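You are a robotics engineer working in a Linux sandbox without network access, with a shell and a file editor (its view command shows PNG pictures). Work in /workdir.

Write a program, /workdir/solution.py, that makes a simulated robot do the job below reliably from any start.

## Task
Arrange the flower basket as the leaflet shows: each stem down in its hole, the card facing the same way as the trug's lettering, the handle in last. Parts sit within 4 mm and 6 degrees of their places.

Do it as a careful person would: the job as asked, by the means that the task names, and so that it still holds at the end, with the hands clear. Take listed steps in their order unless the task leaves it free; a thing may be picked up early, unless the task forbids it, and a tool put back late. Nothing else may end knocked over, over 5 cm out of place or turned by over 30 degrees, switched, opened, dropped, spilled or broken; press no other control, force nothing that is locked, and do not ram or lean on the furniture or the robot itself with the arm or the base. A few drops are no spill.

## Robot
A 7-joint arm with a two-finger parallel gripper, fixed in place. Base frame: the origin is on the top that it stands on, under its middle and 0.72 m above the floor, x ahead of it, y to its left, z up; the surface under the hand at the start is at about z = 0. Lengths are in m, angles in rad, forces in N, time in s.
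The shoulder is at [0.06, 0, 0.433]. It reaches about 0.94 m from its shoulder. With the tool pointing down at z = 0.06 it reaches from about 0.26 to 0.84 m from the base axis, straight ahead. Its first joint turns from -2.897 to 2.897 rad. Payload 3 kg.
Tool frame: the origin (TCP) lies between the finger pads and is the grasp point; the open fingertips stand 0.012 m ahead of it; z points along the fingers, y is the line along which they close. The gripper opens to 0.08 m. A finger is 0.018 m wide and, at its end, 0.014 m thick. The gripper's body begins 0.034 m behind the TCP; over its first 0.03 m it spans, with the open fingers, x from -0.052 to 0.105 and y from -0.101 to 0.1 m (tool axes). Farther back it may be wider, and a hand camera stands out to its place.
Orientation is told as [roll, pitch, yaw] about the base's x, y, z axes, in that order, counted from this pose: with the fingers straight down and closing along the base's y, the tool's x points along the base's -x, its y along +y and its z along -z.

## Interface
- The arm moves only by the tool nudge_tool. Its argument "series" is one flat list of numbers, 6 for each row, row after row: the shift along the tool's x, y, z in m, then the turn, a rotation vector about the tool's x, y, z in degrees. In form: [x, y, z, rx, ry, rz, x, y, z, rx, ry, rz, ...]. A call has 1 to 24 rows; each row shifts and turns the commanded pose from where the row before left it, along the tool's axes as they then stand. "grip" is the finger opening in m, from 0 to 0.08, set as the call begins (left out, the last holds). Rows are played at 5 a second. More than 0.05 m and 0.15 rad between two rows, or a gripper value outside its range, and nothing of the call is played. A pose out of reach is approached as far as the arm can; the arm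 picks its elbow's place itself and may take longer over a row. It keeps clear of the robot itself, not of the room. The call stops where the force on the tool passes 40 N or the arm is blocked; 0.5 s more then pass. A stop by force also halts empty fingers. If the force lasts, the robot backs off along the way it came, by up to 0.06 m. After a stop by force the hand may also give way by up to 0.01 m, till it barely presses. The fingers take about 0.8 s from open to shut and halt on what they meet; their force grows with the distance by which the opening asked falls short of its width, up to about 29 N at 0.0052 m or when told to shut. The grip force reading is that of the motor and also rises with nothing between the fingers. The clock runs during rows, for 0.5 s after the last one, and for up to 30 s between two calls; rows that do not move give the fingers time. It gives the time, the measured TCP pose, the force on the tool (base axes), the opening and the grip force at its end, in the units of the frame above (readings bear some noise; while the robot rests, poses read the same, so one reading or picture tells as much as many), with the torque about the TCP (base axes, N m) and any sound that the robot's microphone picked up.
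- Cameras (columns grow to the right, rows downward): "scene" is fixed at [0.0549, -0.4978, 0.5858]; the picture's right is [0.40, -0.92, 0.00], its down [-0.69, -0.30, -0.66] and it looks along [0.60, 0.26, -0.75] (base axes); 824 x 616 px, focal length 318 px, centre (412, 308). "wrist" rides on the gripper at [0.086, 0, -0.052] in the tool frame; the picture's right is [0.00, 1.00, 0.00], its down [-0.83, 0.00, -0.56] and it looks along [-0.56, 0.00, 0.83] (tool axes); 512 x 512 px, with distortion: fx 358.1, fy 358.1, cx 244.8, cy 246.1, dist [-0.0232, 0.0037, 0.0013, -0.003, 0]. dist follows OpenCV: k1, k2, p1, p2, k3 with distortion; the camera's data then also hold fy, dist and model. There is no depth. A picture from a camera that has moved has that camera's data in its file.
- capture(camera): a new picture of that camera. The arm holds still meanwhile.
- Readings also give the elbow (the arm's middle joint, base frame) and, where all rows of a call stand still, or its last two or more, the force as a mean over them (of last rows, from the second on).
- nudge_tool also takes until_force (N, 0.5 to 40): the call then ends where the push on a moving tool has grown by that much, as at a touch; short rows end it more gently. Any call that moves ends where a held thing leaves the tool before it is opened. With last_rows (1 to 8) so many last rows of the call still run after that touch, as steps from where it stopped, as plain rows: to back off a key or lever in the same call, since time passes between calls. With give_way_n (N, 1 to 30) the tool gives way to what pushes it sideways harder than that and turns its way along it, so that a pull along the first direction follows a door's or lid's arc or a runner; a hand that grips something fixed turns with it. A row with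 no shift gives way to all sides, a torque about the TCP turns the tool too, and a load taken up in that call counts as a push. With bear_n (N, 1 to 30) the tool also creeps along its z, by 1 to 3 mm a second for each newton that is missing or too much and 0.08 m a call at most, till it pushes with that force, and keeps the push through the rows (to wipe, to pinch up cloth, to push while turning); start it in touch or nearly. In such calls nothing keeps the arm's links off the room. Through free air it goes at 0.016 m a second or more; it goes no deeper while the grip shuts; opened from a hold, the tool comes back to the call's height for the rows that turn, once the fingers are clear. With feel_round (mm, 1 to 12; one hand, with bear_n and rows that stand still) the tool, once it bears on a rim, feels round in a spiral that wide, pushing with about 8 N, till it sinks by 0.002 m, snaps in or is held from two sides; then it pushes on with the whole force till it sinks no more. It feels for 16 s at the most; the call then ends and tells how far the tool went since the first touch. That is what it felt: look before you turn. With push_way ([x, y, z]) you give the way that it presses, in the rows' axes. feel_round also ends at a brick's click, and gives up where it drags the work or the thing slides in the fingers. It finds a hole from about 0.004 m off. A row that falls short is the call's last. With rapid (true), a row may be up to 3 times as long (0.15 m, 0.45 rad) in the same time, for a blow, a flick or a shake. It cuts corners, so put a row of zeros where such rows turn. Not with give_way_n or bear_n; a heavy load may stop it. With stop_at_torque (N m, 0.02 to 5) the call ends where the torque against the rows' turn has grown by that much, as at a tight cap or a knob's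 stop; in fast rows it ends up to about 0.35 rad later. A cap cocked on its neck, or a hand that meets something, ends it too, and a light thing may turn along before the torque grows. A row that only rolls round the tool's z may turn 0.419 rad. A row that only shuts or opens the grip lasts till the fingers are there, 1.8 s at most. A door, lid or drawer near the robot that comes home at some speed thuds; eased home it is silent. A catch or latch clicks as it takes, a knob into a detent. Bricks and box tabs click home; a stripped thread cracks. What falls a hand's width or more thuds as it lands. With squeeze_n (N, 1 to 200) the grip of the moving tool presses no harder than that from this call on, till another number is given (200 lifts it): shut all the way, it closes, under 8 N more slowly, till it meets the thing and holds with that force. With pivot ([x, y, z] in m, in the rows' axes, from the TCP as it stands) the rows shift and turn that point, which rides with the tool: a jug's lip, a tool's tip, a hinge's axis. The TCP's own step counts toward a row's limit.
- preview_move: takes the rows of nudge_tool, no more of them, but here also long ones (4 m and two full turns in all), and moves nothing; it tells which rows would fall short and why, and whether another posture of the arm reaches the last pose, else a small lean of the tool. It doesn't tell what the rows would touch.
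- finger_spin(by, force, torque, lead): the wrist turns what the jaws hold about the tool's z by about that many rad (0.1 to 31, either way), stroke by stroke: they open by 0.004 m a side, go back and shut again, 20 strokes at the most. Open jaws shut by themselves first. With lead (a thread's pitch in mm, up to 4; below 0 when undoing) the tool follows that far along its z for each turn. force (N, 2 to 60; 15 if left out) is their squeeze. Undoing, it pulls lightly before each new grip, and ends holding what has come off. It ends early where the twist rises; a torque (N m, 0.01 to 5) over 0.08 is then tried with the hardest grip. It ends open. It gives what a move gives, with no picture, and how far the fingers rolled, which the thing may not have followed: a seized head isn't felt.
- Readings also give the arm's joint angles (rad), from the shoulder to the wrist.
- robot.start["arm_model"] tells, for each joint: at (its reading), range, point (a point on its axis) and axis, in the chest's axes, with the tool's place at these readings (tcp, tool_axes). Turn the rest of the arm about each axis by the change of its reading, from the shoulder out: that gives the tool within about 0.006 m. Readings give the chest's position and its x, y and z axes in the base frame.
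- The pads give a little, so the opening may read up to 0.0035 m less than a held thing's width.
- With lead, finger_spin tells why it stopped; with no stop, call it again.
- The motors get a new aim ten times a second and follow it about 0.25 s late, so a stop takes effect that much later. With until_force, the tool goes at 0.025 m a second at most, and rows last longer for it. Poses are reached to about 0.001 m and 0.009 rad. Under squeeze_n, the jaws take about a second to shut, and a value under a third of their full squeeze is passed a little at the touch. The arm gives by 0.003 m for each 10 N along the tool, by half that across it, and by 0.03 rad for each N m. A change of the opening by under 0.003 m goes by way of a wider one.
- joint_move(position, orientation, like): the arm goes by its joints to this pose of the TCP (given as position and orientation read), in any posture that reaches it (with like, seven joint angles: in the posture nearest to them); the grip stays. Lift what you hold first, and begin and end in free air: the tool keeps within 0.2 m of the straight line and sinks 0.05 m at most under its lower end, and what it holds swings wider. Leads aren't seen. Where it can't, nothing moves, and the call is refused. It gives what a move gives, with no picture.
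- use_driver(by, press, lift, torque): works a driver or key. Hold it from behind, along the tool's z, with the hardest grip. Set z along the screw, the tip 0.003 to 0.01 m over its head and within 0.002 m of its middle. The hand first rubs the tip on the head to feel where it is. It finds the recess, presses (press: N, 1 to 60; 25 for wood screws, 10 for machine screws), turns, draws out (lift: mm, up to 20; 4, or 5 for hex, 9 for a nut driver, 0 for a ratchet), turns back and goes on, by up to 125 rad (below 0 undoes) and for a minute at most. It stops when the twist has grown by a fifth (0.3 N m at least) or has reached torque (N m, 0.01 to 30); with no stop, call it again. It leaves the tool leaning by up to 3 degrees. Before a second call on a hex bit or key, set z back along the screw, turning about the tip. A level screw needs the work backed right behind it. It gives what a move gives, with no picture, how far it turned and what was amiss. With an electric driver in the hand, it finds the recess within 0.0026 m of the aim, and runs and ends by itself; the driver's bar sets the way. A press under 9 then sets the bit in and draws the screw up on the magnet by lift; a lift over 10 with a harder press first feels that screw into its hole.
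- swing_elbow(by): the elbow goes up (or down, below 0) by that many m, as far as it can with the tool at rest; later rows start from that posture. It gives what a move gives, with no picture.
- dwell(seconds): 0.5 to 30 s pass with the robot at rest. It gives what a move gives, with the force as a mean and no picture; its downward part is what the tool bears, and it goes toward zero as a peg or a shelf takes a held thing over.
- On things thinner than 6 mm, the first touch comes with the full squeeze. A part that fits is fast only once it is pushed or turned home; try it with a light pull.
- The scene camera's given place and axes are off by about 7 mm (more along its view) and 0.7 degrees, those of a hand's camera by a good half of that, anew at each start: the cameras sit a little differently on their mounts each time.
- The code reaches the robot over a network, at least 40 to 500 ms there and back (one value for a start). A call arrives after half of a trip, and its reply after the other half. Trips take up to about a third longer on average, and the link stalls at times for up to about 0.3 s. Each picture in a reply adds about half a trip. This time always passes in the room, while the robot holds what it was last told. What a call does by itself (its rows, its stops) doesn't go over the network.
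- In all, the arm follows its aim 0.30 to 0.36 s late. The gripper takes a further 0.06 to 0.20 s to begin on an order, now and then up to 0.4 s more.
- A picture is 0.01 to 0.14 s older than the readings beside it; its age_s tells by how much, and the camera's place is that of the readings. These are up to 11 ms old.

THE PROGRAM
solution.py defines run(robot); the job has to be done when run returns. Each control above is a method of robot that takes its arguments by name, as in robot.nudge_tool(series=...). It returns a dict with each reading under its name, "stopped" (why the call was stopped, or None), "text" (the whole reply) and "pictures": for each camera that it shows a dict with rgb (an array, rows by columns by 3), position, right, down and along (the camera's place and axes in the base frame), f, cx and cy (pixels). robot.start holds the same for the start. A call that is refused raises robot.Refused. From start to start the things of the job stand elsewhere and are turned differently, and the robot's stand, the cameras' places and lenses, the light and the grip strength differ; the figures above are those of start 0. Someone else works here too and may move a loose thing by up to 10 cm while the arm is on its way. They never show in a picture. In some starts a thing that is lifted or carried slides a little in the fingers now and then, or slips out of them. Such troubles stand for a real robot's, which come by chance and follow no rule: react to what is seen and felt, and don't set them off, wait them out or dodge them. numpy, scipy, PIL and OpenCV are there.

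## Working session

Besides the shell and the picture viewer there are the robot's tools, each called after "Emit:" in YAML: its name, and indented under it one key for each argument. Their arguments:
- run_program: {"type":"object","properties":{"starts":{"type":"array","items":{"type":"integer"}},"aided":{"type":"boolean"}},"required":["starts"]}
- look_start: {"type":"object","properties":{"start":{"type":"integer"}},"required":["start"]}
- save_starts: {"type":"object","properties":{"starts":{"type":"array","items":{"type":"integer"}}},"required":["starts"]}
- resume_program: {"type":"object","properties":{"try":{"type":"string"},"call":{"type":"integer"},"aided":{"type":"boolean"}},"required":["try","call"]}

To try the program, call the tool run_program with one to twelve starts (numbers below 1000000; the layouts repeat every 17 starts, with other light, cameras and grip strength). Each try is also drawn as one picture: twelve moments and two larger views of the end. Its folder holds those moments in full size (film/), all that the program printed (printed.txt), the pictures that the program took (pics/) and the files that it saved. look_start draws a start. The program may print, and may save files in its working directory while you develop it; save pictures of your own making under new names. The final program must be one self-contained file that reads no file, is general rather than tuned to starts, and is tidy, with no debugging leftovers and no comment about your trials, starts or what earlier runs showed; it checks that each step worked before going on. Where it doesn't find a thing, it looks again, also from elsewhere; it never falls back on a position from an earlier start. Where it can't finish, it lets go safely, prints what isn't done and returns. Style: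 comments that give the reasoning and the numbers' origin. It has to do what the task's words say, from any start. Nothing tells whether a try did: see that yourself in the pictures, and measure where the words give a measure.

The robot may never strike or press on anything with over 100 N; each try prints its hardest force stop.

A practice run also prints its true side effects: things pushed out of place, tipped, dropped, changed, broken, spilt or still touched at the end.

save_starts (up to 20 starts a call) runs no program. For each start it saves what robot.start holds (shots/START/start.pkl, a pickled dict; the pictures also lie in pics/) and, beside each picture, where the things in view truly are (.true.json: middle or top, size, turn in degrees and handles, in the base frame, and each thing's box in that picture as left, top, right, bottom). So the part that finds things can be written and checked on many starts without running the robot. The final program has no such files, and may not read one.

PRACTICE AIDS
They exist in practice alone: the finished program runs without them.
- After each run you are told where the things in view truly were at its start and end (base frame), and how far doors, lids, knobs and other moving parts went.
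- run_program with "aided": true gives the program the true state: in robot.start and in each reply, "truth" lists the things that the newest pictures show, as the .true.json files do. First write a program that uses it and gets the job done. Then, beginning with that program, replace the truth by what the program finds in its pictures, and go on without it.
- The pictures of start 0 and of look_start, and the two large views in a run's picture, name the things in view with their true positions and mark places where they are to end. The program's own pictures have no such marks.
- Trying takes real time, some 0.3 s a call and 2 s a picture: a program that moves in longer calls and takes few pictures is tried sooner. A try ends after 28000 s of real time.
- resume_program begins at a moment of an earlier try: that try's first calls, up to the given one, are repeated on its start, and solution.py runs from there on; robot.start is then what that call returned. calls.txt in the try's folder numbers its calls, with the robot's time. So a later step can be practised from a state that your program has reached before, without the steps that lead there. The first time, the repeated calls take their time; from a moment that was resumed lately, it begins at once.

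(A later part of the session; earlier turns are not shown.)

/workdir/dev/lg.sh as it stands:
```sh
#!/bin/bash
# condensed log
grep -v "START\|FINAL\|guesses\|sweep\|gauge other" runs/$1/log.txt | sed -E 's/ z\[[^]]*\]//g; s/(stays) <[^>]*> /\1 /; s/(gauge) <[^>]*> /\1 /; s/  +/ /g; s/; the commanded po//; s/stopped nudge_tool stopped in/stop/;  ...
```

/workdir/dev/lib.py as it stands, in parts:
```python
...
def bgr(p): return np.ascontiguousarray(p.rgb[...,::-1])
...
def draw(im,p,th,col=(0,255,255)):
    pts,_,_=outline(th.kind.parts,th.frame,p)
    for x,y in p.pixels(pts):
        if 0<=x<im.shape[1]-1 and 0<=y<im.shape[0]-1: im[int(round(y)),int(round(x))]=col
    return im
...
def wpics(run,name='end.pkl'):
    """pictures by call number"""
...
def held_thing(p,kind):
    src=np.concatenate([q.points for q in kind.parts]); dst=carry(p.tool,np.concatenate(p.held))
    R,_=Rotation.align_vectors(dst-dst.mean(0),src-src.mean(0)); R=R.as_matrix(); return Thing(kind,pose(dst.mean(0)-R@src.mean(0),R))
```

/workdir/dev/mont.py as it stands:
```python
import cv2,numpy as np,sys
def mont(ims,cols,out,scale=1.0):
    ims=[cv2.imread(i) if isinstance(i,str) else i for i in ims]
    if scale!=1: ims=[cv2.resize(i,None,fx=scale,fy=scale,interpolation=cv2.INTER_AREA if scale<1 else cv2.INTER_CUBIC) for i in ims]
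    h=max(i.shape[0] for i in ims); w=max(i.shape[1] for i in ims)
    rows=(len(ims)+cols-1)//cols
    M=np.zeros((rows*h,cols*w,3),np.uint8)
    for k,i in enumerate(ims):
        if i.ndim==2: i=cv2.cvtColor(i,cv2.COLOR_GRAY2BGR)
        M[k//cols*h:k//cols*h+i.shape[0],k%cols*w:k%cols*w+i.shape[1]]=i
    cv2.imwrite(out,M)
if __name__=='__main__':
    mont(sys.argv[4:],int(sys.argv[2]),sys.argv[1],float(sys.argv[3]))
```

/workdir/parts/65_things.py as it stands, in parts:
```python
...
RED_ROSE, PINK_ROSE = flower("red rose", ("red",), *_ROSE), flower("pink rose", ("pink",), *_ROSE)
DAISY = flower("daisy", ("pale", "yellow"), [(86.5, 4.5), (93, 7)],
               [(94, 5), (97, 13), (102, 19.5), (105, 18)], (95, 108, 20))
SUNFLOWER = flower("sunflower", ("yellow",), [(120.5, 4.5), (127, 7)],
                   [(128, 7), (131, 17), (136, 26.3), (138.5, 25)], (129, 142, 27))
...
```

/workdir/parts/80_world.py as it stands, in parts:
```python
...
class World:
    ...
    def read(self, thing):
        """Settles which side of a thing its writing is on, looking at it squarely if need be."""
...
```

View /workdir/tmp/a.png

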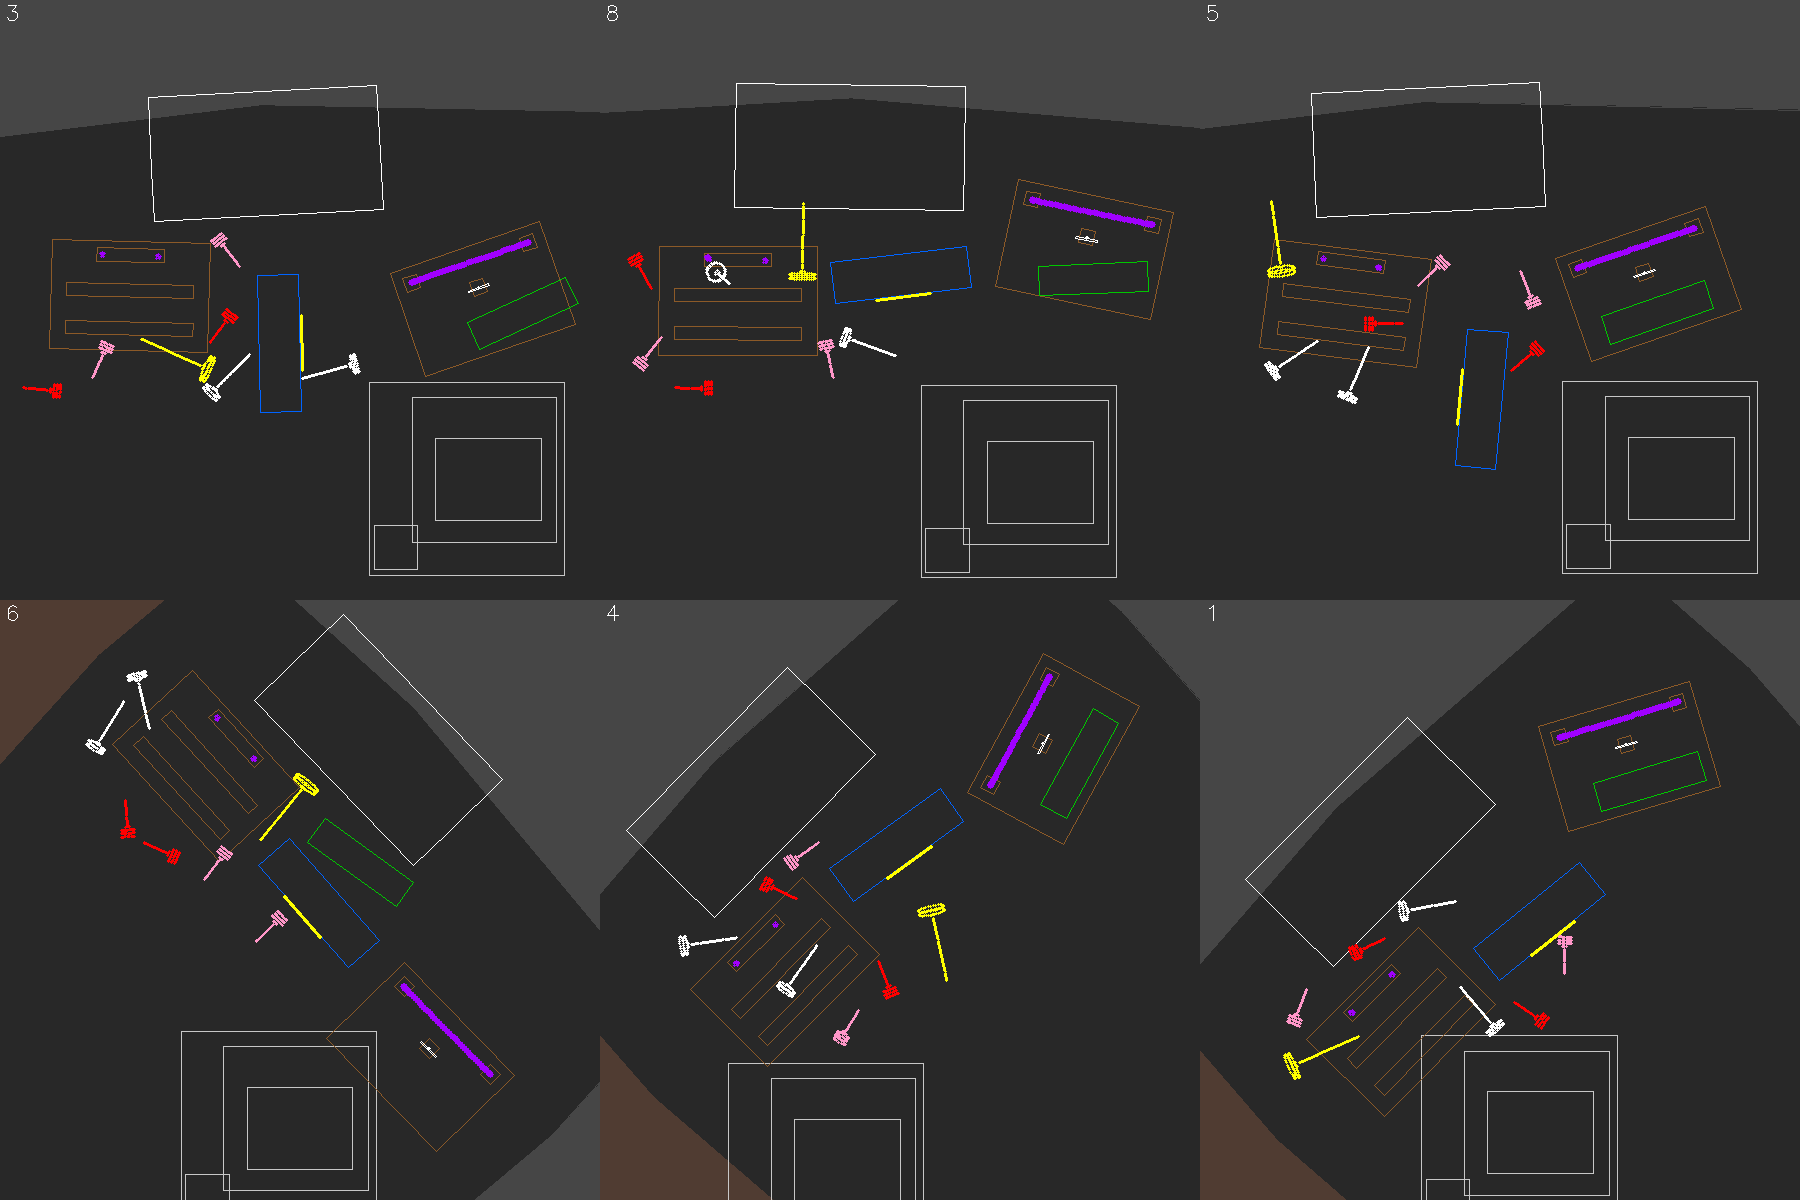

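```bash
cd /workdir; grep -c REFUSED runs/01*/log.txt | grep -v ":0"; grep -h REFUSED runs/01*/log.txt | cut -d' ' -f2- | sort | uniq -c; for k in 7; do echo == $k; dev/lg.sh 013_start$k 170| grep -v "stays <trug\|stays <brick" | head -120; done
```

```text
runs/011_start9/log.txt:1
runs/013_start11/log.txt:1
runs/013_start4/log.txt:21
runs/013_start9/log.txt:1
     24 REFUSED joint_move it found no way there; nothing moved
== 7
[0|0|7] PLAN brick in the trug 0.777 <brick [ 0.271 -0.217 0.037] err[-0.2 -1.1 -0. ] dtilt0 dyaw0.1> -24/w54/z54/o80
[6|16|7] reached <brick [ 0.271 -0.217 0.037] err[-0. -1.4 -0. ] dtilt0 dyaw-0.0> [-0.3 -0.3 -0.5] [-1.1 -0.8 -0.2]
[7|18|7] gripped 0.0538 0.054
[10|23|8] gauge <brick [ 0.243 -0.19 0.133] err[ 0.1 -1.2 -0.6] dtilt1 dyaw-180.0> 1.26 0.984 0.926 [-0.1 0.7 0.2] [-0.7 -0.2 -0.3] 0.0538
[14|34|11] gauge <brick [0.275 0.149 0.154] err[-0.8 0.5 -0.5] dtilt-1 dyaw-179.3> 1.26 0.984 0.926 [-0. -0. 0.] [0. 0.4 0. ] 0.0538
[21|43|12] above <brick [0.391 0.151 0.084] err[-0.1 0.6 -1. ] dtilt-1 dyaw-179.5>
[23|50|12] felt <brick [0.392 0.151 0.042] err[-0.8 1.2 -1.2] dtilt-1 dyaw-179.5> [ 1.4 -0.9] depth 37.2 of 0.038 [-0.6 0.7 0.9]
[30|62|17] PLAN daisy in hole 4 of the back row 0.925 <daisy [0.195 0.413 0.012] err[ 0.2 -1.2 0.5] dtilt-1> 75/w4/z72/o20
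[34|75|18] stays <daisy [0.195 0.414 0.012] err[ 0.2 -0.3 0.6] dtilt-1> 1 0.752 0.993 0.000852 0.64
[36|80|18] reached <daisy [0.195 0.414 0.012] err[ 0.2 -0.3 0.6] dtilt-1> [-0.5 -0.3 0.5] [0.3 0.7 0.2]
[37|82|18] gripped 0.0016 0.004
[40|87|19] gauge <daisy [0.196 0.413 0.121] err[ 0.3 -0. -0.1] dtilt0> 0.559 0.507 0.563 [0.3 0. 0.1] [ 0.1 -0. -0.3] 0.0016
[43|94|21] gauge <daisy [0.384 0.191 0.187] err[-0.5 -0.1 -0.6] dtilt-1> 0.7 0.5 0.55 [0.3 0. 0.1] [-0. -0. -0.1] 0.0016
[50|103|21] above <daisy [0.384 0.193 0.128] err[ 0.1 -0.3 -0.8] dtilt-1>
[52|109|21] felt <daisy [0.386 0.193 0.095] err[-0.4 -0.3 -0.9] dtilt-1> [0.6 1.4] depth 28.9 of 0.028 [ 0.7 -0.6 2.3]
[59|123|23] stays <daisy [0.384 0.193 0.096] err[ 0.1 -1. -0.1] dtilt-1> 2 0.605 1 0.00206 0.377
[59|123|24] PLAN pink rose in hole 4 of the front row inf None None
[59|123|27] LAY ANEW <pink rose [0.182 0.132 0.012] err[-1. -1.5 -2.8] dtilt2> rim/w18/z63/o47R 2.65
[63|138|29] stays <pink rose [0.182 0.134 0.012] err[-0.9 -0.2 -2.7] dtilt2> 1 0.709 1 0.00177 0.682
[65|143|29] reached <pink rose [0.182 0.134 0.012] err[-0.9 -0.2 -2.7] dtilt2> [ 0.8 -0.3 0.2] [0.4 0.3 0. ]
[66|145|29] gripped 0.014 0.018
[69|150|29] gauge <pink rose [0.209 0.141 0.105] err[-18.7 8. -3.3] dtilt3> 0.0748 0.0488 0.695 [-0. -0. -0.] [-0. -0. 0.] 0.0139
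[73|167|40] gauge <pink rose [0.053 0.31 0.062] err[ 12.8 -16.6 -3.6] dtilt2> 0.088 0.061 0.701 [0. 0. 0.] [ 0. 0. -0.] 0.0136
[82|186|43] settle <pink rose [0.041 0.329 0.01 ] err[-0.9 -1.1 0.2] dtilt-1> 2 0.75 0.852 [-0.13 0.69 0.16 -0.03 -0.05 0.78]
[84|193|46] settle <pink rose [0.041 0.329 0.01 ] err[-0.8 -0.9 -0. ] dtilt-1> 2 0.671 0.831 [0.67 0.41 0.03 0.73 0.42 0.75 0.42]
[84|193|47] PLAN pink rose in hole 4 of the front row inf None None
[84|193|49] LAY ANEW <pink rose [0.212 0.338 0.015] err[ 0. -1.5 -0.1] dtilt0> rim/w18/z63/o34R 0.729
[87|202|49] stays <pink rose [0.212 0.338 0.015] FALSE? dtilt0> 1 0 1 2.62e-16 0.02
[87|202|49] MISHAP the pink rose is no longer where it was
[92|211|51] stays <sunflower [0.292 0.442 0.036] err[-1.4 -0.2 -0.3] dtilt-0> 2 0.911 1 0.00103 0.804
[92|211|51] stays <daisy [0.265 0.193 0.012] err[ 0.6 -0.3 -0.3] dtilt-0> 2 0.952 1 0.00113 0.65
[92|211|52] stays <pink rose [0.212 0.338 0.015] FALSE? dtilt0> 2 0 1 3.57e-10 0.02
[92|211|52] stays <pink rose [0.042 0.327 0.01 ] err[-0.4 -3.2 -0. ] dtilt-1> 2 0.964 1 0.00283 0.761
[94|217|55] settle <pink rose [0.169 0.365 0.01 ] err[ 0.3 -0.7 -4.9] dtilt-14> 2 0.704 0.887 [0.43 0.72 0.15 0.53 0.48 0.81 0.79]
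[94|217|56] PLAN pink rose in hole 4 of the front row inf None None
[94|217|57] LAY ANEW <pink rose [0.169 0.365 0.01 ] err[ 0.3 -0.7 -4.9] dtilt-14> rim/w18/z63/o34R 1.1
[97|224|57] stays <pink rose [0.172 0.367 0.01 ] err[ 2.5 1.3 -4.8] dtilt-14> 1 0.486 1 0.0042 0.614
[99|229|57] reached <pink rose [0.172 0.367 0.01 ] err[ 2.5 1.3 -3.8] dtilt-14> [-0.1 0.1 -0.4] [-0.3 -0.7 -0.2]
[100|231|57] gripped 0.0117 0.018
[101|232|57] stop row 1: touchs [-0.1, 0.1, 1.1]
[101|232|57] MISHAP the pink rose slipped out
[108|243|59] stays <flower board [0.335 0.48 0.017] err[-0.7 -0.4 -0. ] dtilt0 dyaw0.1> 2 0.832 1 0.00112 0.744
[108|243|60] stays <sunflower [0.292 0.442 0.036] err[-1.3 -0.3 -0.4] dtilt-0> 3 0.929 1 0.0011 0.717
[108|243|60] stays <daisy [0.265 0.193 0.012] err[ 0.9 0.1 -0.4] dtilt-0> 3 0.926 1 0.000579 0.722
[108|243|60] stays <red rose [0.161 0.523 0.015] err[-1.8 -1.5 -0. ] dtilt-0> 3 0.964 1 0.00225 0.689
[108|243|60] stays <red rose [0.245 0.535 0.023] err[-3. -0.6 -0. ] dtilt0> 2 0.703 1 0.000443 0.706
[108|243|60] stays <pink rose [0.042 0.327 0.01 ] err[-0.3 -2.8 -0. ] dtilt-1> 3 0.944 1 0.000443 0.695
[110|249|64] settle <pink rose [0.17 0.366 0.01 ] err[ 0.1 -0.5 0.2] dtilt-1> 2 0.561 0.888 [0.76 0.76 0.06 0.4 0.3 0.78]
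[110|249|65] PLAN pink rose in hole 4 of the front row inf None None
[110|249|67] LAY ANEW <pink rose [0.17 0.366 0.01 ] err[ 0.1 -0.5 0.2] dtilt-1> rim/w18/z63/o34R 1.1
[113|257|67] stays <pink rose [0.17 0.365 0.01 ] err[-0.3 -0.6 0.1] dtilt-1> 1 0.778 1 0.000765 0.628
[115|262|67] reached <pink rose [0.17 0.365 0.01 ] err[-0.3 -0.6 0.1] dtilt-1> [-0.2 0.4 0.7] [-0.3 0.6 0.4]
[116|264|67] gripped 0.0105 0.018
[117|265|67] stop row 3: touchs [1.2, 1.0, 1.3]
[117|265|67] MISHAP the pink rose slipped out
[124|276|70] stays <flower board [0.335 0.479 0.017] err[-0.6 -0.7 -0. ] dtilt0 dyaw0.0> 2 0.876 1 0.000328 0.772
[124|276|70] stays <sunflower [0.292 0.442 0.035] err[-1. -0.3 -0.5] dtilt-1> 3 0.932 1 0.000361 0.676
[124|276|70] stays <daisy [0.265 0.193 0.011] err[ 1.2 0.3 -0.5] dtilt-0> 3 0.924 1 0.000501 0.742
[124|276|70] stays <red rose [0.161 0.522 0.015] err[-1.9 -1.5 -0.1] dtilt-0> 3 0.964 1 0.000205 0.69
[124|276|70] stays <red rose [0.245 0.535 0.023] err[-2.8 -0.7 -0. ] dtilt0> 2 0.703 1 0.000158 0.697
[124|276|71] stays <pink rose [0.042 0.327 0.01 ] err[-0.1 -2.7 -0.1] dtilt-1> 3 0.931 1 0.000253 0.707
[129|291|75] settle <pink rose [0.171 0.365 0.011] err[-0.5 -0.2 0.6] dtilt-1> 2 0.647 0.896 [0.62 0.62 0.02 0.8 0.81 0.52]
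[129|291|76] PLAN pink rose in hole 4 of the front row inf None None
[129|291|78] LAY ANEW <pink rose [0.171 0.365 0.011] err[-0.5 -0.2 0.6] dtilt-1> rim/w18/z63/o34R 1.09
[132|298|78] stays <pink rose [0.171 0.365 0.011] err[ 0.2 -0.1 0.5] dtilt-1> 1 0.879 1 0.000789 0.591
[134|304|78] reached <pink rose [0.171 0.365 0.011] err[ 0.2 -0.1 0.5] dtilt-1> [0.3 0.3 0.1] [ 0.7 0.2 -0.7]
[135|305|78] no grip 0
[137|309|78] MISHAP the fingers did not get the pink rose
[142|317|80] stays <flower board [0.336 0.48 0.017] err[-0.5 0.2 -0. ] dtilt0 dyaw-0.0> 2 0.806 1 0.00105 0.463
[142|317|80] stays <sunflower [0.292 0.442 0.036] err[-0.9 0.2 -0.3] dtilt-0> 2 0.932 1 0.000658 0.807
[142|317|80] stays <daisy [0.265 0.194 0.011] err[ 1.1 0.9 -0.6] dtilt-0> 2 0.884 1 0.000585 0.707
[142|317|80] stays <red rose [0.161 0.523 0.015] err[-1.7 -1.2 -0.1] dtilt-0> 2 0.962 1 0.000603 0.742
[142|317|80] stays <red rose [0.246 0.536 0.023] err[-2. -0.1 -0.1] dtilt-0> 2 0.874 0.958 0.00102 0.738
[142|317|81] stays <pink rose [0.042 0.327 0.01 ] err[-0.3 -2.6 -0. ] dtilt-1> 2 0.942 1 0.000207 0.745
[142|317|81] stays <pink rose [0.169 0.362 0.011] err[-4.2 -1. -4.4] dtilt-14> 2 0.465 1 0.00543 0.47
[142|317|82] PLAN pink rose in hole 4 of the front row inf None None
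[142|317|83] LAY ANEW <pink rose [0.169 0.362 0.011] err[-4.2 -1. -4.4] dtilt-14> rim/w18/z63/o34R 1.09
[145|324|84] stays <pink rose [0.168 0.361 0.011] err[-4.6 -1.6 -4.3] dtilt-14> 1 0.209 1 0.00101 0.442
[145|324|84] MISHAP the pink rose is no longer where it was
[150|333|85] stays <flower board [0.336 0.48 0.017] err[-0.4 0.4 -0. ] dtilt0 dyaw-0.0> 2 0.829 1 0.000223 0.463
[150|333|86] stays <sunflower [0.292 0.442 0.036] err[-0.8 0.2 -0.3] dtilt-0> 2 0.923 1 0.00028 0.79
[150|333|86] stays <daisy [0.265 0.194 0.011] err[ 1.3 1.1 -0.6] dtilt-0> 2 0.874 1 0.000324 0.715
[150|333|86] stays <red rose [0.162 0.523 0.015] err[-1.5 -1. -0. ] dtilt-0> 2 0.972 1 0.000435 0.738
[150|333|86] stays <red rose [0.246 0.536 0.023] err[-1.8 -0.1 -0.1] dtilt-0> 2 0.868 0.953 0.000281 0.729
[150|333|86] stays <pink rose [0.042 0.327 0.01 ] err[-0.4 -2.6 -0. ] dtilt-1> 2 0.961 1 0.000129 0.727
[150|333|86] stays <pink rose [0.169 0.362 0.011] err[-4.3 -1.4 -4.4] dtilt-14> 2 0.47 1 0.000641 0.478
[150|333|87] PLAN pink rose in hole 4 of the front row inf None None
[150|333|89] LAY ANEW <pink rose [0.169 0.362 0.011] err[-4.3 -1.4 -4.4] dtilt-14> rim/w18/z63/o34R 1.09
[153|340|89] stays <pink rose [0.169 0.361 0.011] err[-4.5 -1.9 -4.3] dtilt-14> 1 0.19 1 0.000858 0.392
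[153|340|89] MISHAP the pink rose is no longer where it was
[158|349|91] stays <flower board [0.335 0.48 0.017] err[-0.6 0.4 -0. ] dtilt0 dyaw-0.0> 2 0.82 1 0.000271 0.463
[158|349|91] stays <sunflower [0.292 0.442 0.036] err[-1. 0.2 -0.3] dtilt-0> 2 0.913 1 0.000115 0.787
[158|349|91] stays <daisy [0.265 0.194 0.011] err[ 1.2 1.2 -0.7] dtilt-0> 2 0.911 1 0.000164 0.74
[158|349|91] stays <red rose [0.161 0.523 0.015] err[-1.9 -1. -0. ] dtilt-0> 2 0.962 1 0.000468 0.731
[158|349|91] stays <red rose [0.246 0.536 0.023] err[-2.1 -0.1 -0.1] dtilt-0> 2 0.876 0.957 0.00019 0.729
[158|349|91] stays <pink rose [0.041 0.327 0.01 ] err[-0.5 -2.6 0. ] dtilt-1> 2 0.954 1 0.000202 0.741
[158|349|91] stays <pink rose [0.169 0.361 0.011] err[-4.4 -1.6 -4.3] dtilt-14> 2 0.481 1 0.000516 0.491
[158|349|91] Traceback (most recent call last):
 File "solution.py", line 2545, in run
 job.build()
 ~~~~~~~~~^^
 File "solution.py", line 2462, in build
 raise Trouble("a step failed too often")
<run_path>.Trouble: a step failed too often

[158|349|91] cpu 91.5
```

```bash
cd /workdir; for k in 9; do echo == $k; dev/lg.sh 013_start$k 170| grep -v "stays <trug\|stays <brick\|stays <.* err.* [23] [0-9.]* [0-9.]* [0-9.e-]* [0-9.]*$" | head -60; done; echo == 11;  dev/lg.sh 013_start11 170| grep -v "stays <brick\|stays <.* err.* [23] [0-9.]* [0-9.]* [0-9.e-]* [0-9.]*$" | grep -v "above\|stop row" | head -70
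```

```text
== 9
[0|0|13] PLAN brick in the trug 2.79 <brick [ 0.139 -0.245 0.037] err[ 0.1 -0.1 0. ] dtilt0 dyaw-0.4> -36/w54/z54/o80
[8|27|14] reached <brick [ 0.139 -0.245 0.037] err[ 0.2 -0.2 -0. ] dtilt0 dyaw-0.4> [-0. -0.9 -0.1] [-0.1 0.3 0. ]
[9|29|14] gripped 0.0537 0.054
[12|36|14] gauge <brick [ 0.062 -0.292 0.144] err[ 0.1 0.1 -0.4] dtilt0 dyaw-0.1> 1.18 0.971 0.986 [-0.1 -0.3 -0.1] [ 0.4 0. -0.1] 0.0537
[18|56|23] gauge <brick [0.374 0.12 0.2 ] err[ 0.2 0.1 -0.9] dtilt0 dyaw0.1> 1.15 0.943 1 [0.2 0.2 0. ] [-0.1 0. -0. ] 0.0537
[21|61|23] above <brick [0.374 0.046 0.084] err[-0.2 -0.2 -0.5] dtilt0 dyaw0.2>
[23|69|23] felt <brick [0.375 0.047 0.041] err[ 0.1 -0.5 -0.2] dtilt0 dyaw0.2> [ 1.4 -0.6] depth 38.2 of 0.038 [0. 0.8 0.6]
[30|82|28] PLAN red rose in hole 5 of the front row 1.1 <red rose [0.33 0.238 0.015] err[ 0.5 -0.2 -0. ] dtilt0> 65/w30/z63/o38
[34|93|29] stays <red rose [0.331 0.238 0.015] err[ 0.6 -0.2 0. ] dtilt0> 1 0.857 1 0.000262 0.709
[36|99|29] reached <red rose [0.331 0.238 0.015] err[ 0.6 -0.2 0. ] dtilt0> [ 0.3 0.1 -0.6] [-0.4 -0.2 0.1]
[37|100|29] gripped 0.0132 0.03
[39|104|29] gauge <red rose [0.33 0.238 0.054] err[ 0. 0.3 -0.7] dtilt0> 0.651 0.403 0.602 [0.2 0.3 0. ] [-0.2 0. 0.3] 0.0131
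[40|104|31] REFUSED joint_move it found no way there; nothing moved
[43|116|32] gauge <red rose [0.31 0.113 0.189] err[-1.5 -0.4 -0. ] dtilt0> 0.449 0.397 0.612 [0.3 0.3 0.1] [-0. 0. 0.1] 0.0133
[50|127|32] above <red rose [ 0.309 -0.003 0.111] err[-0.6 -0.7 -0.6] dtilt0>
[52|134|32] felt <red rose [ 0.31 -0.003 0.078] err[-0.4 -0.7 -0.4] dtilt0> [-0.3 0.4] depth 28.4 of 0.028 [ 0.3 -0.6 -0.3]
[59|149|34] MISHAP the red rose is not in its place
[69|171|40] settle <red rose [0.578 0.117 0.036] err[ 2.4 1.5 12.6] dtilt29> 2 0.523 0.519 [-0.1 0.32 0.02 -0.11]
[74|182|43] settle <red rose [0.577 0.115 0.023] err[ 0.8 0.2 -0. ] dtilt0> 2 0.723 0.779 [0.22 0.4 0.08 0.43 0.7 ]
[79|201|47] settle <red rose [0.327 0.022 0.114] FALSE? dtilt89> 2 0.487 0.276 [-0.11 0.07 0.01 -0.05]
[83|210|49] settle <red rose [0.306 0.002 0.077] err[-2.9 5.5 -1.3] dtilt12> 2 0.42 0.629 [ 0.06 0.32 -0.06 0. -0.01]
[83|210|58] PLAN red rose in hole 5 of the front row 0.281 <red rose [0.306 0.002 0.077] err[-2.9 5.5 -1.3] dtilt12> 35/w30/z63/o46
[86|224|58] stays <red rose [0.306 0.002 0.077] err[-2.9 5.6 -1.2] dtilt12> 1 0.304 1 0.000132 0.687
[86|224|58] MISHAP the red rose is no longer where it was
[91|236|70] PLAN red rose in hole 5 of the front row 0.278 <red rose [0.306 0.001 0.077] err[-2.9 5.1 -1.3] dtilt12> -35/w30/z63/o46
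[94|252|71] stays <red rose [0.306 0.001 0.077] err[-3.2 4.9 -1.3] dtilt12> 1 0.9 1 0.000595 0.909
[96|258|71] reached <red rose [0.306 0.001 0.077] err[-3.2 4.9 -1.3] dtilt12> [-0.3 0.2 0.1] [-1. 0.3 0. ]
[97|260|71] gripped 0.0131 0.03
[100|265|71] gauge <red rose [0.305 0.001 0.179] err[-4.1 5.2 -1.7] dtilt11> 0.216 0.0769 0.433 [-0. -0. -0.] [ 0.2 -0.1 0.1] 0.0131
[102|268|72] gauge <red rose [ 0.342 -0.033 0.196] err[-4.6 3. -3. ] dtilt-13> 0.0552 0 0.468 [-0. -0. 0.] [0. 0. 0.] 0.0132
[115|296|79] stop row 1: the held thing left the toolse is now the measured one [-0.2, -0.5, 0.0]
[115|296|79] SOUND ['heard: thud']
[117|302|83] settle <brick [0.607 0.004 0.037] FALSE? dtilt-18 dyaw144.8> 2 0.281 0.0724 [-0.13 -0.04 -0.05 -0.03 0.01 0.02]
[124|320|88] settle <brick [0.298 0.205 0.037] FALSE? dtilt-18 dyaw163.9> 2 0.02 0.00332 [-0.3 -0.22 -0.21 -0.22 -0.21]
[130|336|94] settle <brick [0.529 0.062 0.058] err[-0.3 0.1 -0.6] dtilt-1 dyaw-179.8> 2 0.413 0.464 [0.25 0.02 0.01 0.02 0.07 0.08]
[132|344|98] settle <brick [0.529 0.062 0.059] err[ 0.3 -0.1 0.4] dtilt-0 dyaw-179.9> 2 0.53 0.522 [0.33 0.32 0.05 0.05 0.05 0.05]
[133|351|98] MISHAP the red rose slipped out
[144|374|105] settle <red rose [ 0.557 -0.004 0.008] err[-0. 0.5 -1.9] dtilt-2> 2 0.666 0.919 [0.43 0.74 0.05 0.73]
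[144|374|108] PLAN brick in the trug 0.423 <brick [0.529 0.062 0.059] err[ 0.3 -0.1 0.4] dtilt-0 dyaw-179.9> 0/w54/z54/o80
[149|390|109] reached <brick [0.529 0.062 0.059] err[-0.2 -0.3 0.5] dtilt-0 dyaw-179.9> [-0.2 0.3 -0.5] [ 0.2 0.1 -0.4]
[150|392|109] gripped 0.0537 0.054
[153|397|109] gauge <brick [0.53 0.062 0.169] err[-0.4 0.3 -0.4] dtilt-0 dyaw0.1> 1.2 1 1 [-0. 0.2 0.7] [-0.4 0.1 -0. ] 0.0537
[155|407|114] gauge <brick [ 0.375 -0.069 0.152] err[0.9 0.4 0.1] dtilt-1 dyaw0.4> 1.2 0.986 1 [-0. 0.1 -0. ] [-0.3 -0. -0.1] 0.0537
[162|419|115] above <brick [0.375 0.047 0.083] err[ 0.5 0.3 -0.5] dtilt-1 dyaw-0.1>
[164|427|115] felt <brick [0.375 0.048 0.041] err[1. 0.3 0.2] dtilt0 dyaw0.0> [-0.7 -0. ] depth 37.8 of 0.038 [ 1.8 -0.3 2.5]
[171|443|117] Traceback (most recent call last):
 File "solution.py", line 2545, in run
 job.build()
 ~~~~~~~~~^^
 File "solution.py", line 2471, in build
 self.advance(slot)
 ~~~~~~~~~~~~^^^^^^
 File "solution.py", line 2563, in advance
 if _S['t']>400: raise Trouble('time')
 ^^^^^^^^^^^^^^^^^^^^^
<run_path>.Trouble: time

[171|443|117] cpu 117
== 11
[0|0|8] PLAN brick in the trug 0.404 <brick [ 0.211 -0.317 0.037] err[ 0.4 -0.5 -0. ] dtilt0 dyaw-179.4> 0/w54/z54/o80
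[7|22|8] reached <brick [ 0.211 -0.318 0.037] err[ 0.4 -0.5 -0. ] dtilt0 dyaw-179.4> [ 0.5 -0.2 -0. ] [ 0.8 0.8 -0.6]
[8|24|8] gripped 0.0536 0.054
[11|30|9] gauge <brick [ 0.212 -0.279 0.135] err[-0.7 -0.3 -0.6] dtilt0 dyaw-179.3> 1.14 0.915 1 [-0. -0.2 0.6] [ 0.5 -0.3 0.1] 0.0536
[14|39|12] gauge <brick [0.465 0.018 0.159] err[ 0.2 -0.5 -0.7] dtilt0 dyaw-179.6> 1.13 0.889 0.986 [ 0. -0.1 0.1] [0.2 0.3 0.1] 0.0536
[23|59|13] felt <brick [ 0.433 -0.014 0.041] err[ 0.4 -0.5 -1. ] dtilt0 dyaw179.9> [ 0.1 -0.1] depth 38 of 0.038 [-0.6 -0.2 -0.2]
[30|74|18] PLAN handle in the trug 0.308 <handle [ 0.35 -0.344 0.109] err[-0.4 0.4 0.1] dtilt0 dyaw-0.1> 20/w14/z195/o40
[34|85|19] stays <handle [ 0.35 -0.343 0.109] err[-0.4 0.5 0.2] dtilt0 dyaw-0.3> 1 0.658 1 0.00053 0.597
[36|92|19] reached <handle [ 0.35 -0.343 0.109] err[-0.4 0.5 0.2] dtilt0 dyaw-0.3> [-0.6 0.2 0.4] [ 0.4 -0.4 0. ]
[37|94|19] gripped 0.014 0.014
[40|99|19] gauge <handle [ 0.351 -0.342 0.212] err[1. 2. 1.] dtilt0 dyaw-0.3> 1.01 0.779 0.875 [ 0.7 -0. -0.3] [-0.5 0. 0.2] 0.014
[44|109|21] gauge <handle [ 0.43 -0.013 0.215] err[-0.7 0.7 1. ] dtilt1 dyaw0.4> 0.802 0.584 0.873 [-0. -0.2 0.1] [-0.9 -0.6 -0.4] 0.014
[53|128|21] felt <handle [ 0.434 -0.014 0.124] err[-0.4 -0.1 0.1] dtilt0 dyaw0.4> [-0.3 0.8] depth 26.9 of 0.028 [-2.2 0.1 3.1]
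[60|144|27] PLAN red rose in hole 5 of the front row 1.52 <red rose [0.333 0.081 0.015] err[-0.3 0.4 0. ] dtilt-0> 75/w30/z63/o46
[65|162|29] stays <red rose [0.333 0.082 0.015] err[0.1 0.7 0. ] dtilt-0> 1 0.911 1 0.000571 0.746
[67|169|29] reached <red rose [0.333 0.082 0.015] err[0.1 0.7 0. ] dtilt-0> [0.3 0.2 0.6] [ 0.1 -0.4 0.4]
[68|170|29] gripped 0.0143 0.03
[70|174|29] gauge <red rose [0.334 0.081 0.055] err[ 0.8 -0. 0.1] dtilt0> 0.701 0.443 0.629 [0.4 0.3 0.2] [-0. -0.1 0.1] 0.0142
[73|184|32] REFUSED joint_move it found no way there; nothing moved
[76|194|34] gauge <red rose [ 0.369 -0.026 0.148] err[ 1.5 0.8 -0.9] dtilt0> 0.571 0.433 0.619 [-0.1 0.4 -0.1] [-0.1 0.1 0.5] 0.0142
[85|214|35] felt <red rose [ 0.367 -0.063 0.077] err[ 0.6 0.4 -0.6] dtilt-1> [-0.7 -1.4] depth 28.6 of 0.028 [-0.2 0.1 1.5]
[110|277|48] stays <trug [ 0.433 -0.015 0.025] err[ 0.1 0.5 -0. ] dtilt0 dyaw0.6> 4 0.788 0.803 0.000576 0.452
[110|277|49] PLAN sunflower in hole 3 of the back row inf None None
[110|277|50] LAY ANEW <sunflower [ 0.531 -0.061 0.015] err[-0.1 1.4 0. ] dtilt-0> rim/w13/z136/o29R 1.1
[115|291|51] stays <sunflower [ 0.531 -0.061 0.015] err[ 0.3 0.8 -0. ] dtilt-0> 1 0.876 1 0.000999 0.54
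[117|297|51] reached <sunflower [ 0.531 -0.061 0.015] err[ 0.3 0.8 -0. ] dtilt-0> [-0.3 -0. -0.4] [-0.2 0.1 -0.6]
[118|299|51] gripped 0.0106 0.013
[121|304|51] gauge <sunflower [ 0.572 -0.062 0.114] err[-0.1 -7.5 7.7] dtilt7> 0.262 0.205 0.83 [-0.2 -0.1 -0.2] [ 0.2 -0. -0.8] 0.0056
[124|320|57] gauge <sunflower [0.384 0.306 0.068] err[-4.8 -3.2 8. ] dtilt7> 0.202 0.169 0.925 [ 0. -0.1 0. ] [-0.3 -0. -0.2] 0.0056
[133|341|61] settle <sunflower [0.387 0.309 0.015] err[ 0.2 -0.3 0.2] dtilt-0> 2 0.878 0.874 [0.75 0.75 0.82 0.41 0.83 0.49]
[148|378|69] stays <trug [ 0.433 -0.015 0.025] err[0.3 0.5 0. ] dtilt0 dyaw0.6> 4 0.855 0.76 0.000183 0.395
[148|378|74] PLAN sunflower in hole 3 of the back row 0.707 <sunflower [0.387 0.309 0.015] err[ 0.2 -0.3 0.2] dtilt-0> 35/w54/z136/o70
[153|396|75] stays <sunflower [0.388 0.309 0.015] err[ 0.6 -0.1 0.2] dtilt-0> 1 0.758 1 0.000516 0.669
[155|402|75] reached <sunflower [0.388 0.309 0.015] err[ 0.6 -0.1 0.2] dtilt-0> [ 0.2 -0.3 -1.1] [-0.2 -0.1 0. ]
[156|405|75] gripped 0.0269 0.054
[158|408|75] gauge <sunflower [0.387 0.308 0.055] err[1. 1.2 0.5] dtilt0> 0.389 0.328 0.903 [0. 0.6 0. ] [-0.2 0. 0.1] 0.0256
[161|418|77] gauge <sunflower [0.395 0.026 0.201] err[-0.1 -0.7 1.9] dtilt0> 0.252 0.216 0.898 [0.1 0.3 0. ] [ 0.3 0.1 -0.2] 0.0256
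[166|429|79] felt <sunflower [ 0.443 -0.025 0.162] err[ 4.2 -4.5 1.1] dtilt-5> [0.1 1.6] depth -21.1 of 0.028 [ 0. -0.7 -0.4]
[173|441|79] felt <sunflower [ 0.446 -0.025 0.16 ] err[ 3.5 -4.9 1.4] dtilt-5> [-1.2 -0.4] depth -19.4 of 0.028 [-0.6 -1.1 0.9]
[177|447|79] felt <sunflower [ 0.443 -0.023 0.163] err[ 3.7 -4.7 1.7] dtilt-5> [2.4 0. ] depth -21.7 of 0.028 [ 0.3 -0.4 0.1]
[184|460|79] felt <sunflower [ 0.448 -0.027 0.157] err[ 4.3 -4.5 1.3] dtilt-5> [-4.9 -0.6] depth -16.3 of 0.028 [ 0.8 -0.9 -0.9]
[191|471|79] felt <sunflower [ 0.442 -0.021 0.16 ] err[ 3.8 -4.6 1.2] dtilt-5> [ 4.2 -1. ] depth -19.2 of 0.028 [ 0.6 -0.6 1. ]
[198|482|79] felt <sunflower [ 0.44 -0.02 0.163] err[ 4. -4.3 0.7] dtilt-5> [6. 0.] depth -21.7 of 0.028 [ 1.1 -0.9 1.5]
[206|499|79] felt <sunflower [ 0.447 -0.03 0.142] err[ 4.5 -4.7 1.3] dtilt-5> [-5.7 2.3] depth -1.31 of 0.028 [0.5 1. 1. ]
[213|510|79] felt <sunflower [ 0.447 -0.028 0.142] err[ 3.9 -5. 1. ] dtilt-5> [-4.1 0.8] depth -1.04 of 0.028 [-0.8 -0.8 0.7]
[219|521|81] gauge <sunflower [0.394 0.027 0.201] err[ 4.1 -4.6 1.1] dtilt-5> 0.265 0.217 0.9 [0.1 0.3 0. ] [ 0. -0. -0.] 0.0256
[224|532|82] felt <sunflower [ 0.444 -0.024 0.161] err[ 5.2 -5.4 1. ] dtilt-6> [-0.1 0.2] depth -20 of 0.028 [ 0.5 -0.1 -0.4]
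[231|544|83] felt <sunflower [ 0.443 -0.023 0.161] err[ 5.1 -5.4 0.9] dtilt-6> [1.4 0.2] depth -19.9 of 0.028 [ 1.3 -0.5 0.2]
[235|551|83] felt <sunflower [ 0.448 -0.027 0.156] err[ 4.7 -6. 1.2] dtilt-6> [-4.4 -0.5] depth -15.2 of 0.028 [-0.1 -1.1 -0.2]
[242|562|83] felt <sunflower [ 0.442 -0.021 0.158] err[ 4.8 -6.2 1.4] dtilt-6> [ 3.6 -0.1] depth -17.4 of 0.028 [ 1.1 -0.2 1.7]
[249|574|83] felt <sunflower [ 0.446 -0.027 0.157] err[ 5.3 -6.4 1.2] dtilt-6> [-4.1 1.1] depth -16.2 of 0.028 [ 1. 0.4 -0.3]
[256|586|83] felt <sunflower [ 0.439 -0.019 0.16 ] err[ 4.9 -6.1 1. ] dtilt-7> [7.4 0.3] depth -19 of 0.028 [ 1.5 -1.4 1.6]
[263|597|83] felt <sunflower [ 0.447 -0.024 0.158] err[ 5.3 -5.8 0.9] dtilt-7> [-1.8 -2.2] depth -16.9 of 0.028 [ 1.5 -0.3 1. ]
[270|612|83] felt <sunflower [ 0.45 -0.03 0.142] err[ 5.5 -6.3 0.6] dtilt-7> [-8.7 0.1] depth -0.63 of 0.028 [-0.8 0.2 1.7]
[276|623|85] gauge <sunflower [0.393 0.028 0.203] err[ 4.9 -5.8 0.7] dtilt-7> 0.251 0.206 0.9 [0.1 0.1 0. ] [ 0. -0. -0.] 0.0256
[281|634|86] felt <sunflower [ 0.444 -0.024 0.16 ] err[ 6. -7.2 1.3] dtilt-7> [-0.4 0.5] depth -19.3 of 0.028 [0.2 0. 0.6]
[284|639|86] felt <sunflower [ 0.443 -0.022 0.161] err[ 6. -6.5 0.3] dtilt-7> [ 2.2 -0.8] depth -20.3 of 0.028 [-0.5 -0.3 -1. ]
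[290|650|86] felt <sunflower [ 0.447 -0.027 0.155] err[ 5.7 -6.8 0.1] dtilt-7> [-4.2 0.3] depth -14.1 of 0.028 [0.4 0.1 0.3]
[297|662|86] felt <sunflower [ 0.44 -0.02 0.155] err[ 10.2 -10. -0.7] dtilt-12> [ 5.7 -0.1] depth -14.3 of 0.028 [ 0.1 -0.5 0.9]
[304|674|86] felt <sunflower [ 0.447 -0.024 0.155] err[ 9.6 -10.2 -1.1] dtilt-12> [-2.2 -1.3] depth -13.9 of 0.028 [ 0.4 -0.6 0.5]
[311|685|87] felt <sunflower [ 0.441 -0.024 0.157] err[ 10.4 -11.2 -1.2] dtilt-12> [1.1 2.3] depth -15.8 of 0.028 [ 0.3 -1.4 1.4]
[318|700|87] felt <sunflower [ 0.45 -0.03 0.139] err[ 10.2 -10.8 -0.4] dtilt-13> [-8.6 -0.3] depth 2.36 of 0.028 [-0.1 -0.8 -0.3]
[325|712|87] felt <sunflower [ 0.45 -0.029 0.139] err[ 9.8 -10.7 -1.3] dtilt-12> [-7.7 -0.3] depth 2.27 of 0.028 [0.2 0.2 1.1]
[327|716|87] MISHAP the sunflower did not go into its place
[339|748|99] stays <red rose [ 0.367 -0.061 0.078] err[ 0.5 0.3 -0.3] dtilt-1> 4 0.72 1 0.000848 0.661
[347|768|107] settle <handle [ 0.434 -0.014 0.12 ] err[-1.2 1.6 -3.4] dtilt0 dyaw1.2> 2 0.358 0.435 [ 0.2 0.09 -0.15 -0.17 -0.17]
[353|786|115] settle <handle [0.584 0.165 0.097] FALSE? dtilt88 dyaw-150.9> 2 0.252 0.0426 [-0.28 -0.21 -0.24]
[359|802|120] settle <handle [0.593 0.209 0.196] FALSE? dtilt103 dyaw155.4> 2 0.297 0.051 [-0.22 -0.23 -0.19]
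[365|822|130] settle <handle [0.581 0.209 0.015] FALSE? dtilt84 dyaw-137.9> 2 0.105 0.027 [-0.18]
[370|836|134] settle <handle [ 0.436 -0.016 0.124] err[0.9 0.2 0.8] dtilt-1 dyaw0.5> 2 0.651 0.607 [-0.25 0.44 -0.06]
```

```bash
cd /workdir; export OMP_NUM_THREADS=1; cat > tmp/g.py <<'E'
exec(open('/workdir/dev/lib.py').read())
L=[('013_start11',161,SUNFLOWER),('013_start11',219,SUNFLOWER),('013_start0',44,PINK_ROSE),('013_start0',91,DAISY),('013_start7',43,DAISY),('013_start9',43,RED_ROSE),('013_start7',69,PINK_ROSE),('013_start4',41,PINK_ROSE)]
ims=[];cache={}
for run,c,k in L:
    P,W=cache.setdefault(run,wpics(run)); p=P[c]; th=held_thing(p,k)
    ims.append(draw(bgr(p).copy(),p,th))
cv2.imwrite('tmp/a.png',np.vstack([np.hstack(ims[:4]),np.hstack(ims[4:])]))
E
python3 tmp/g.py
```

```text
(no output)
```

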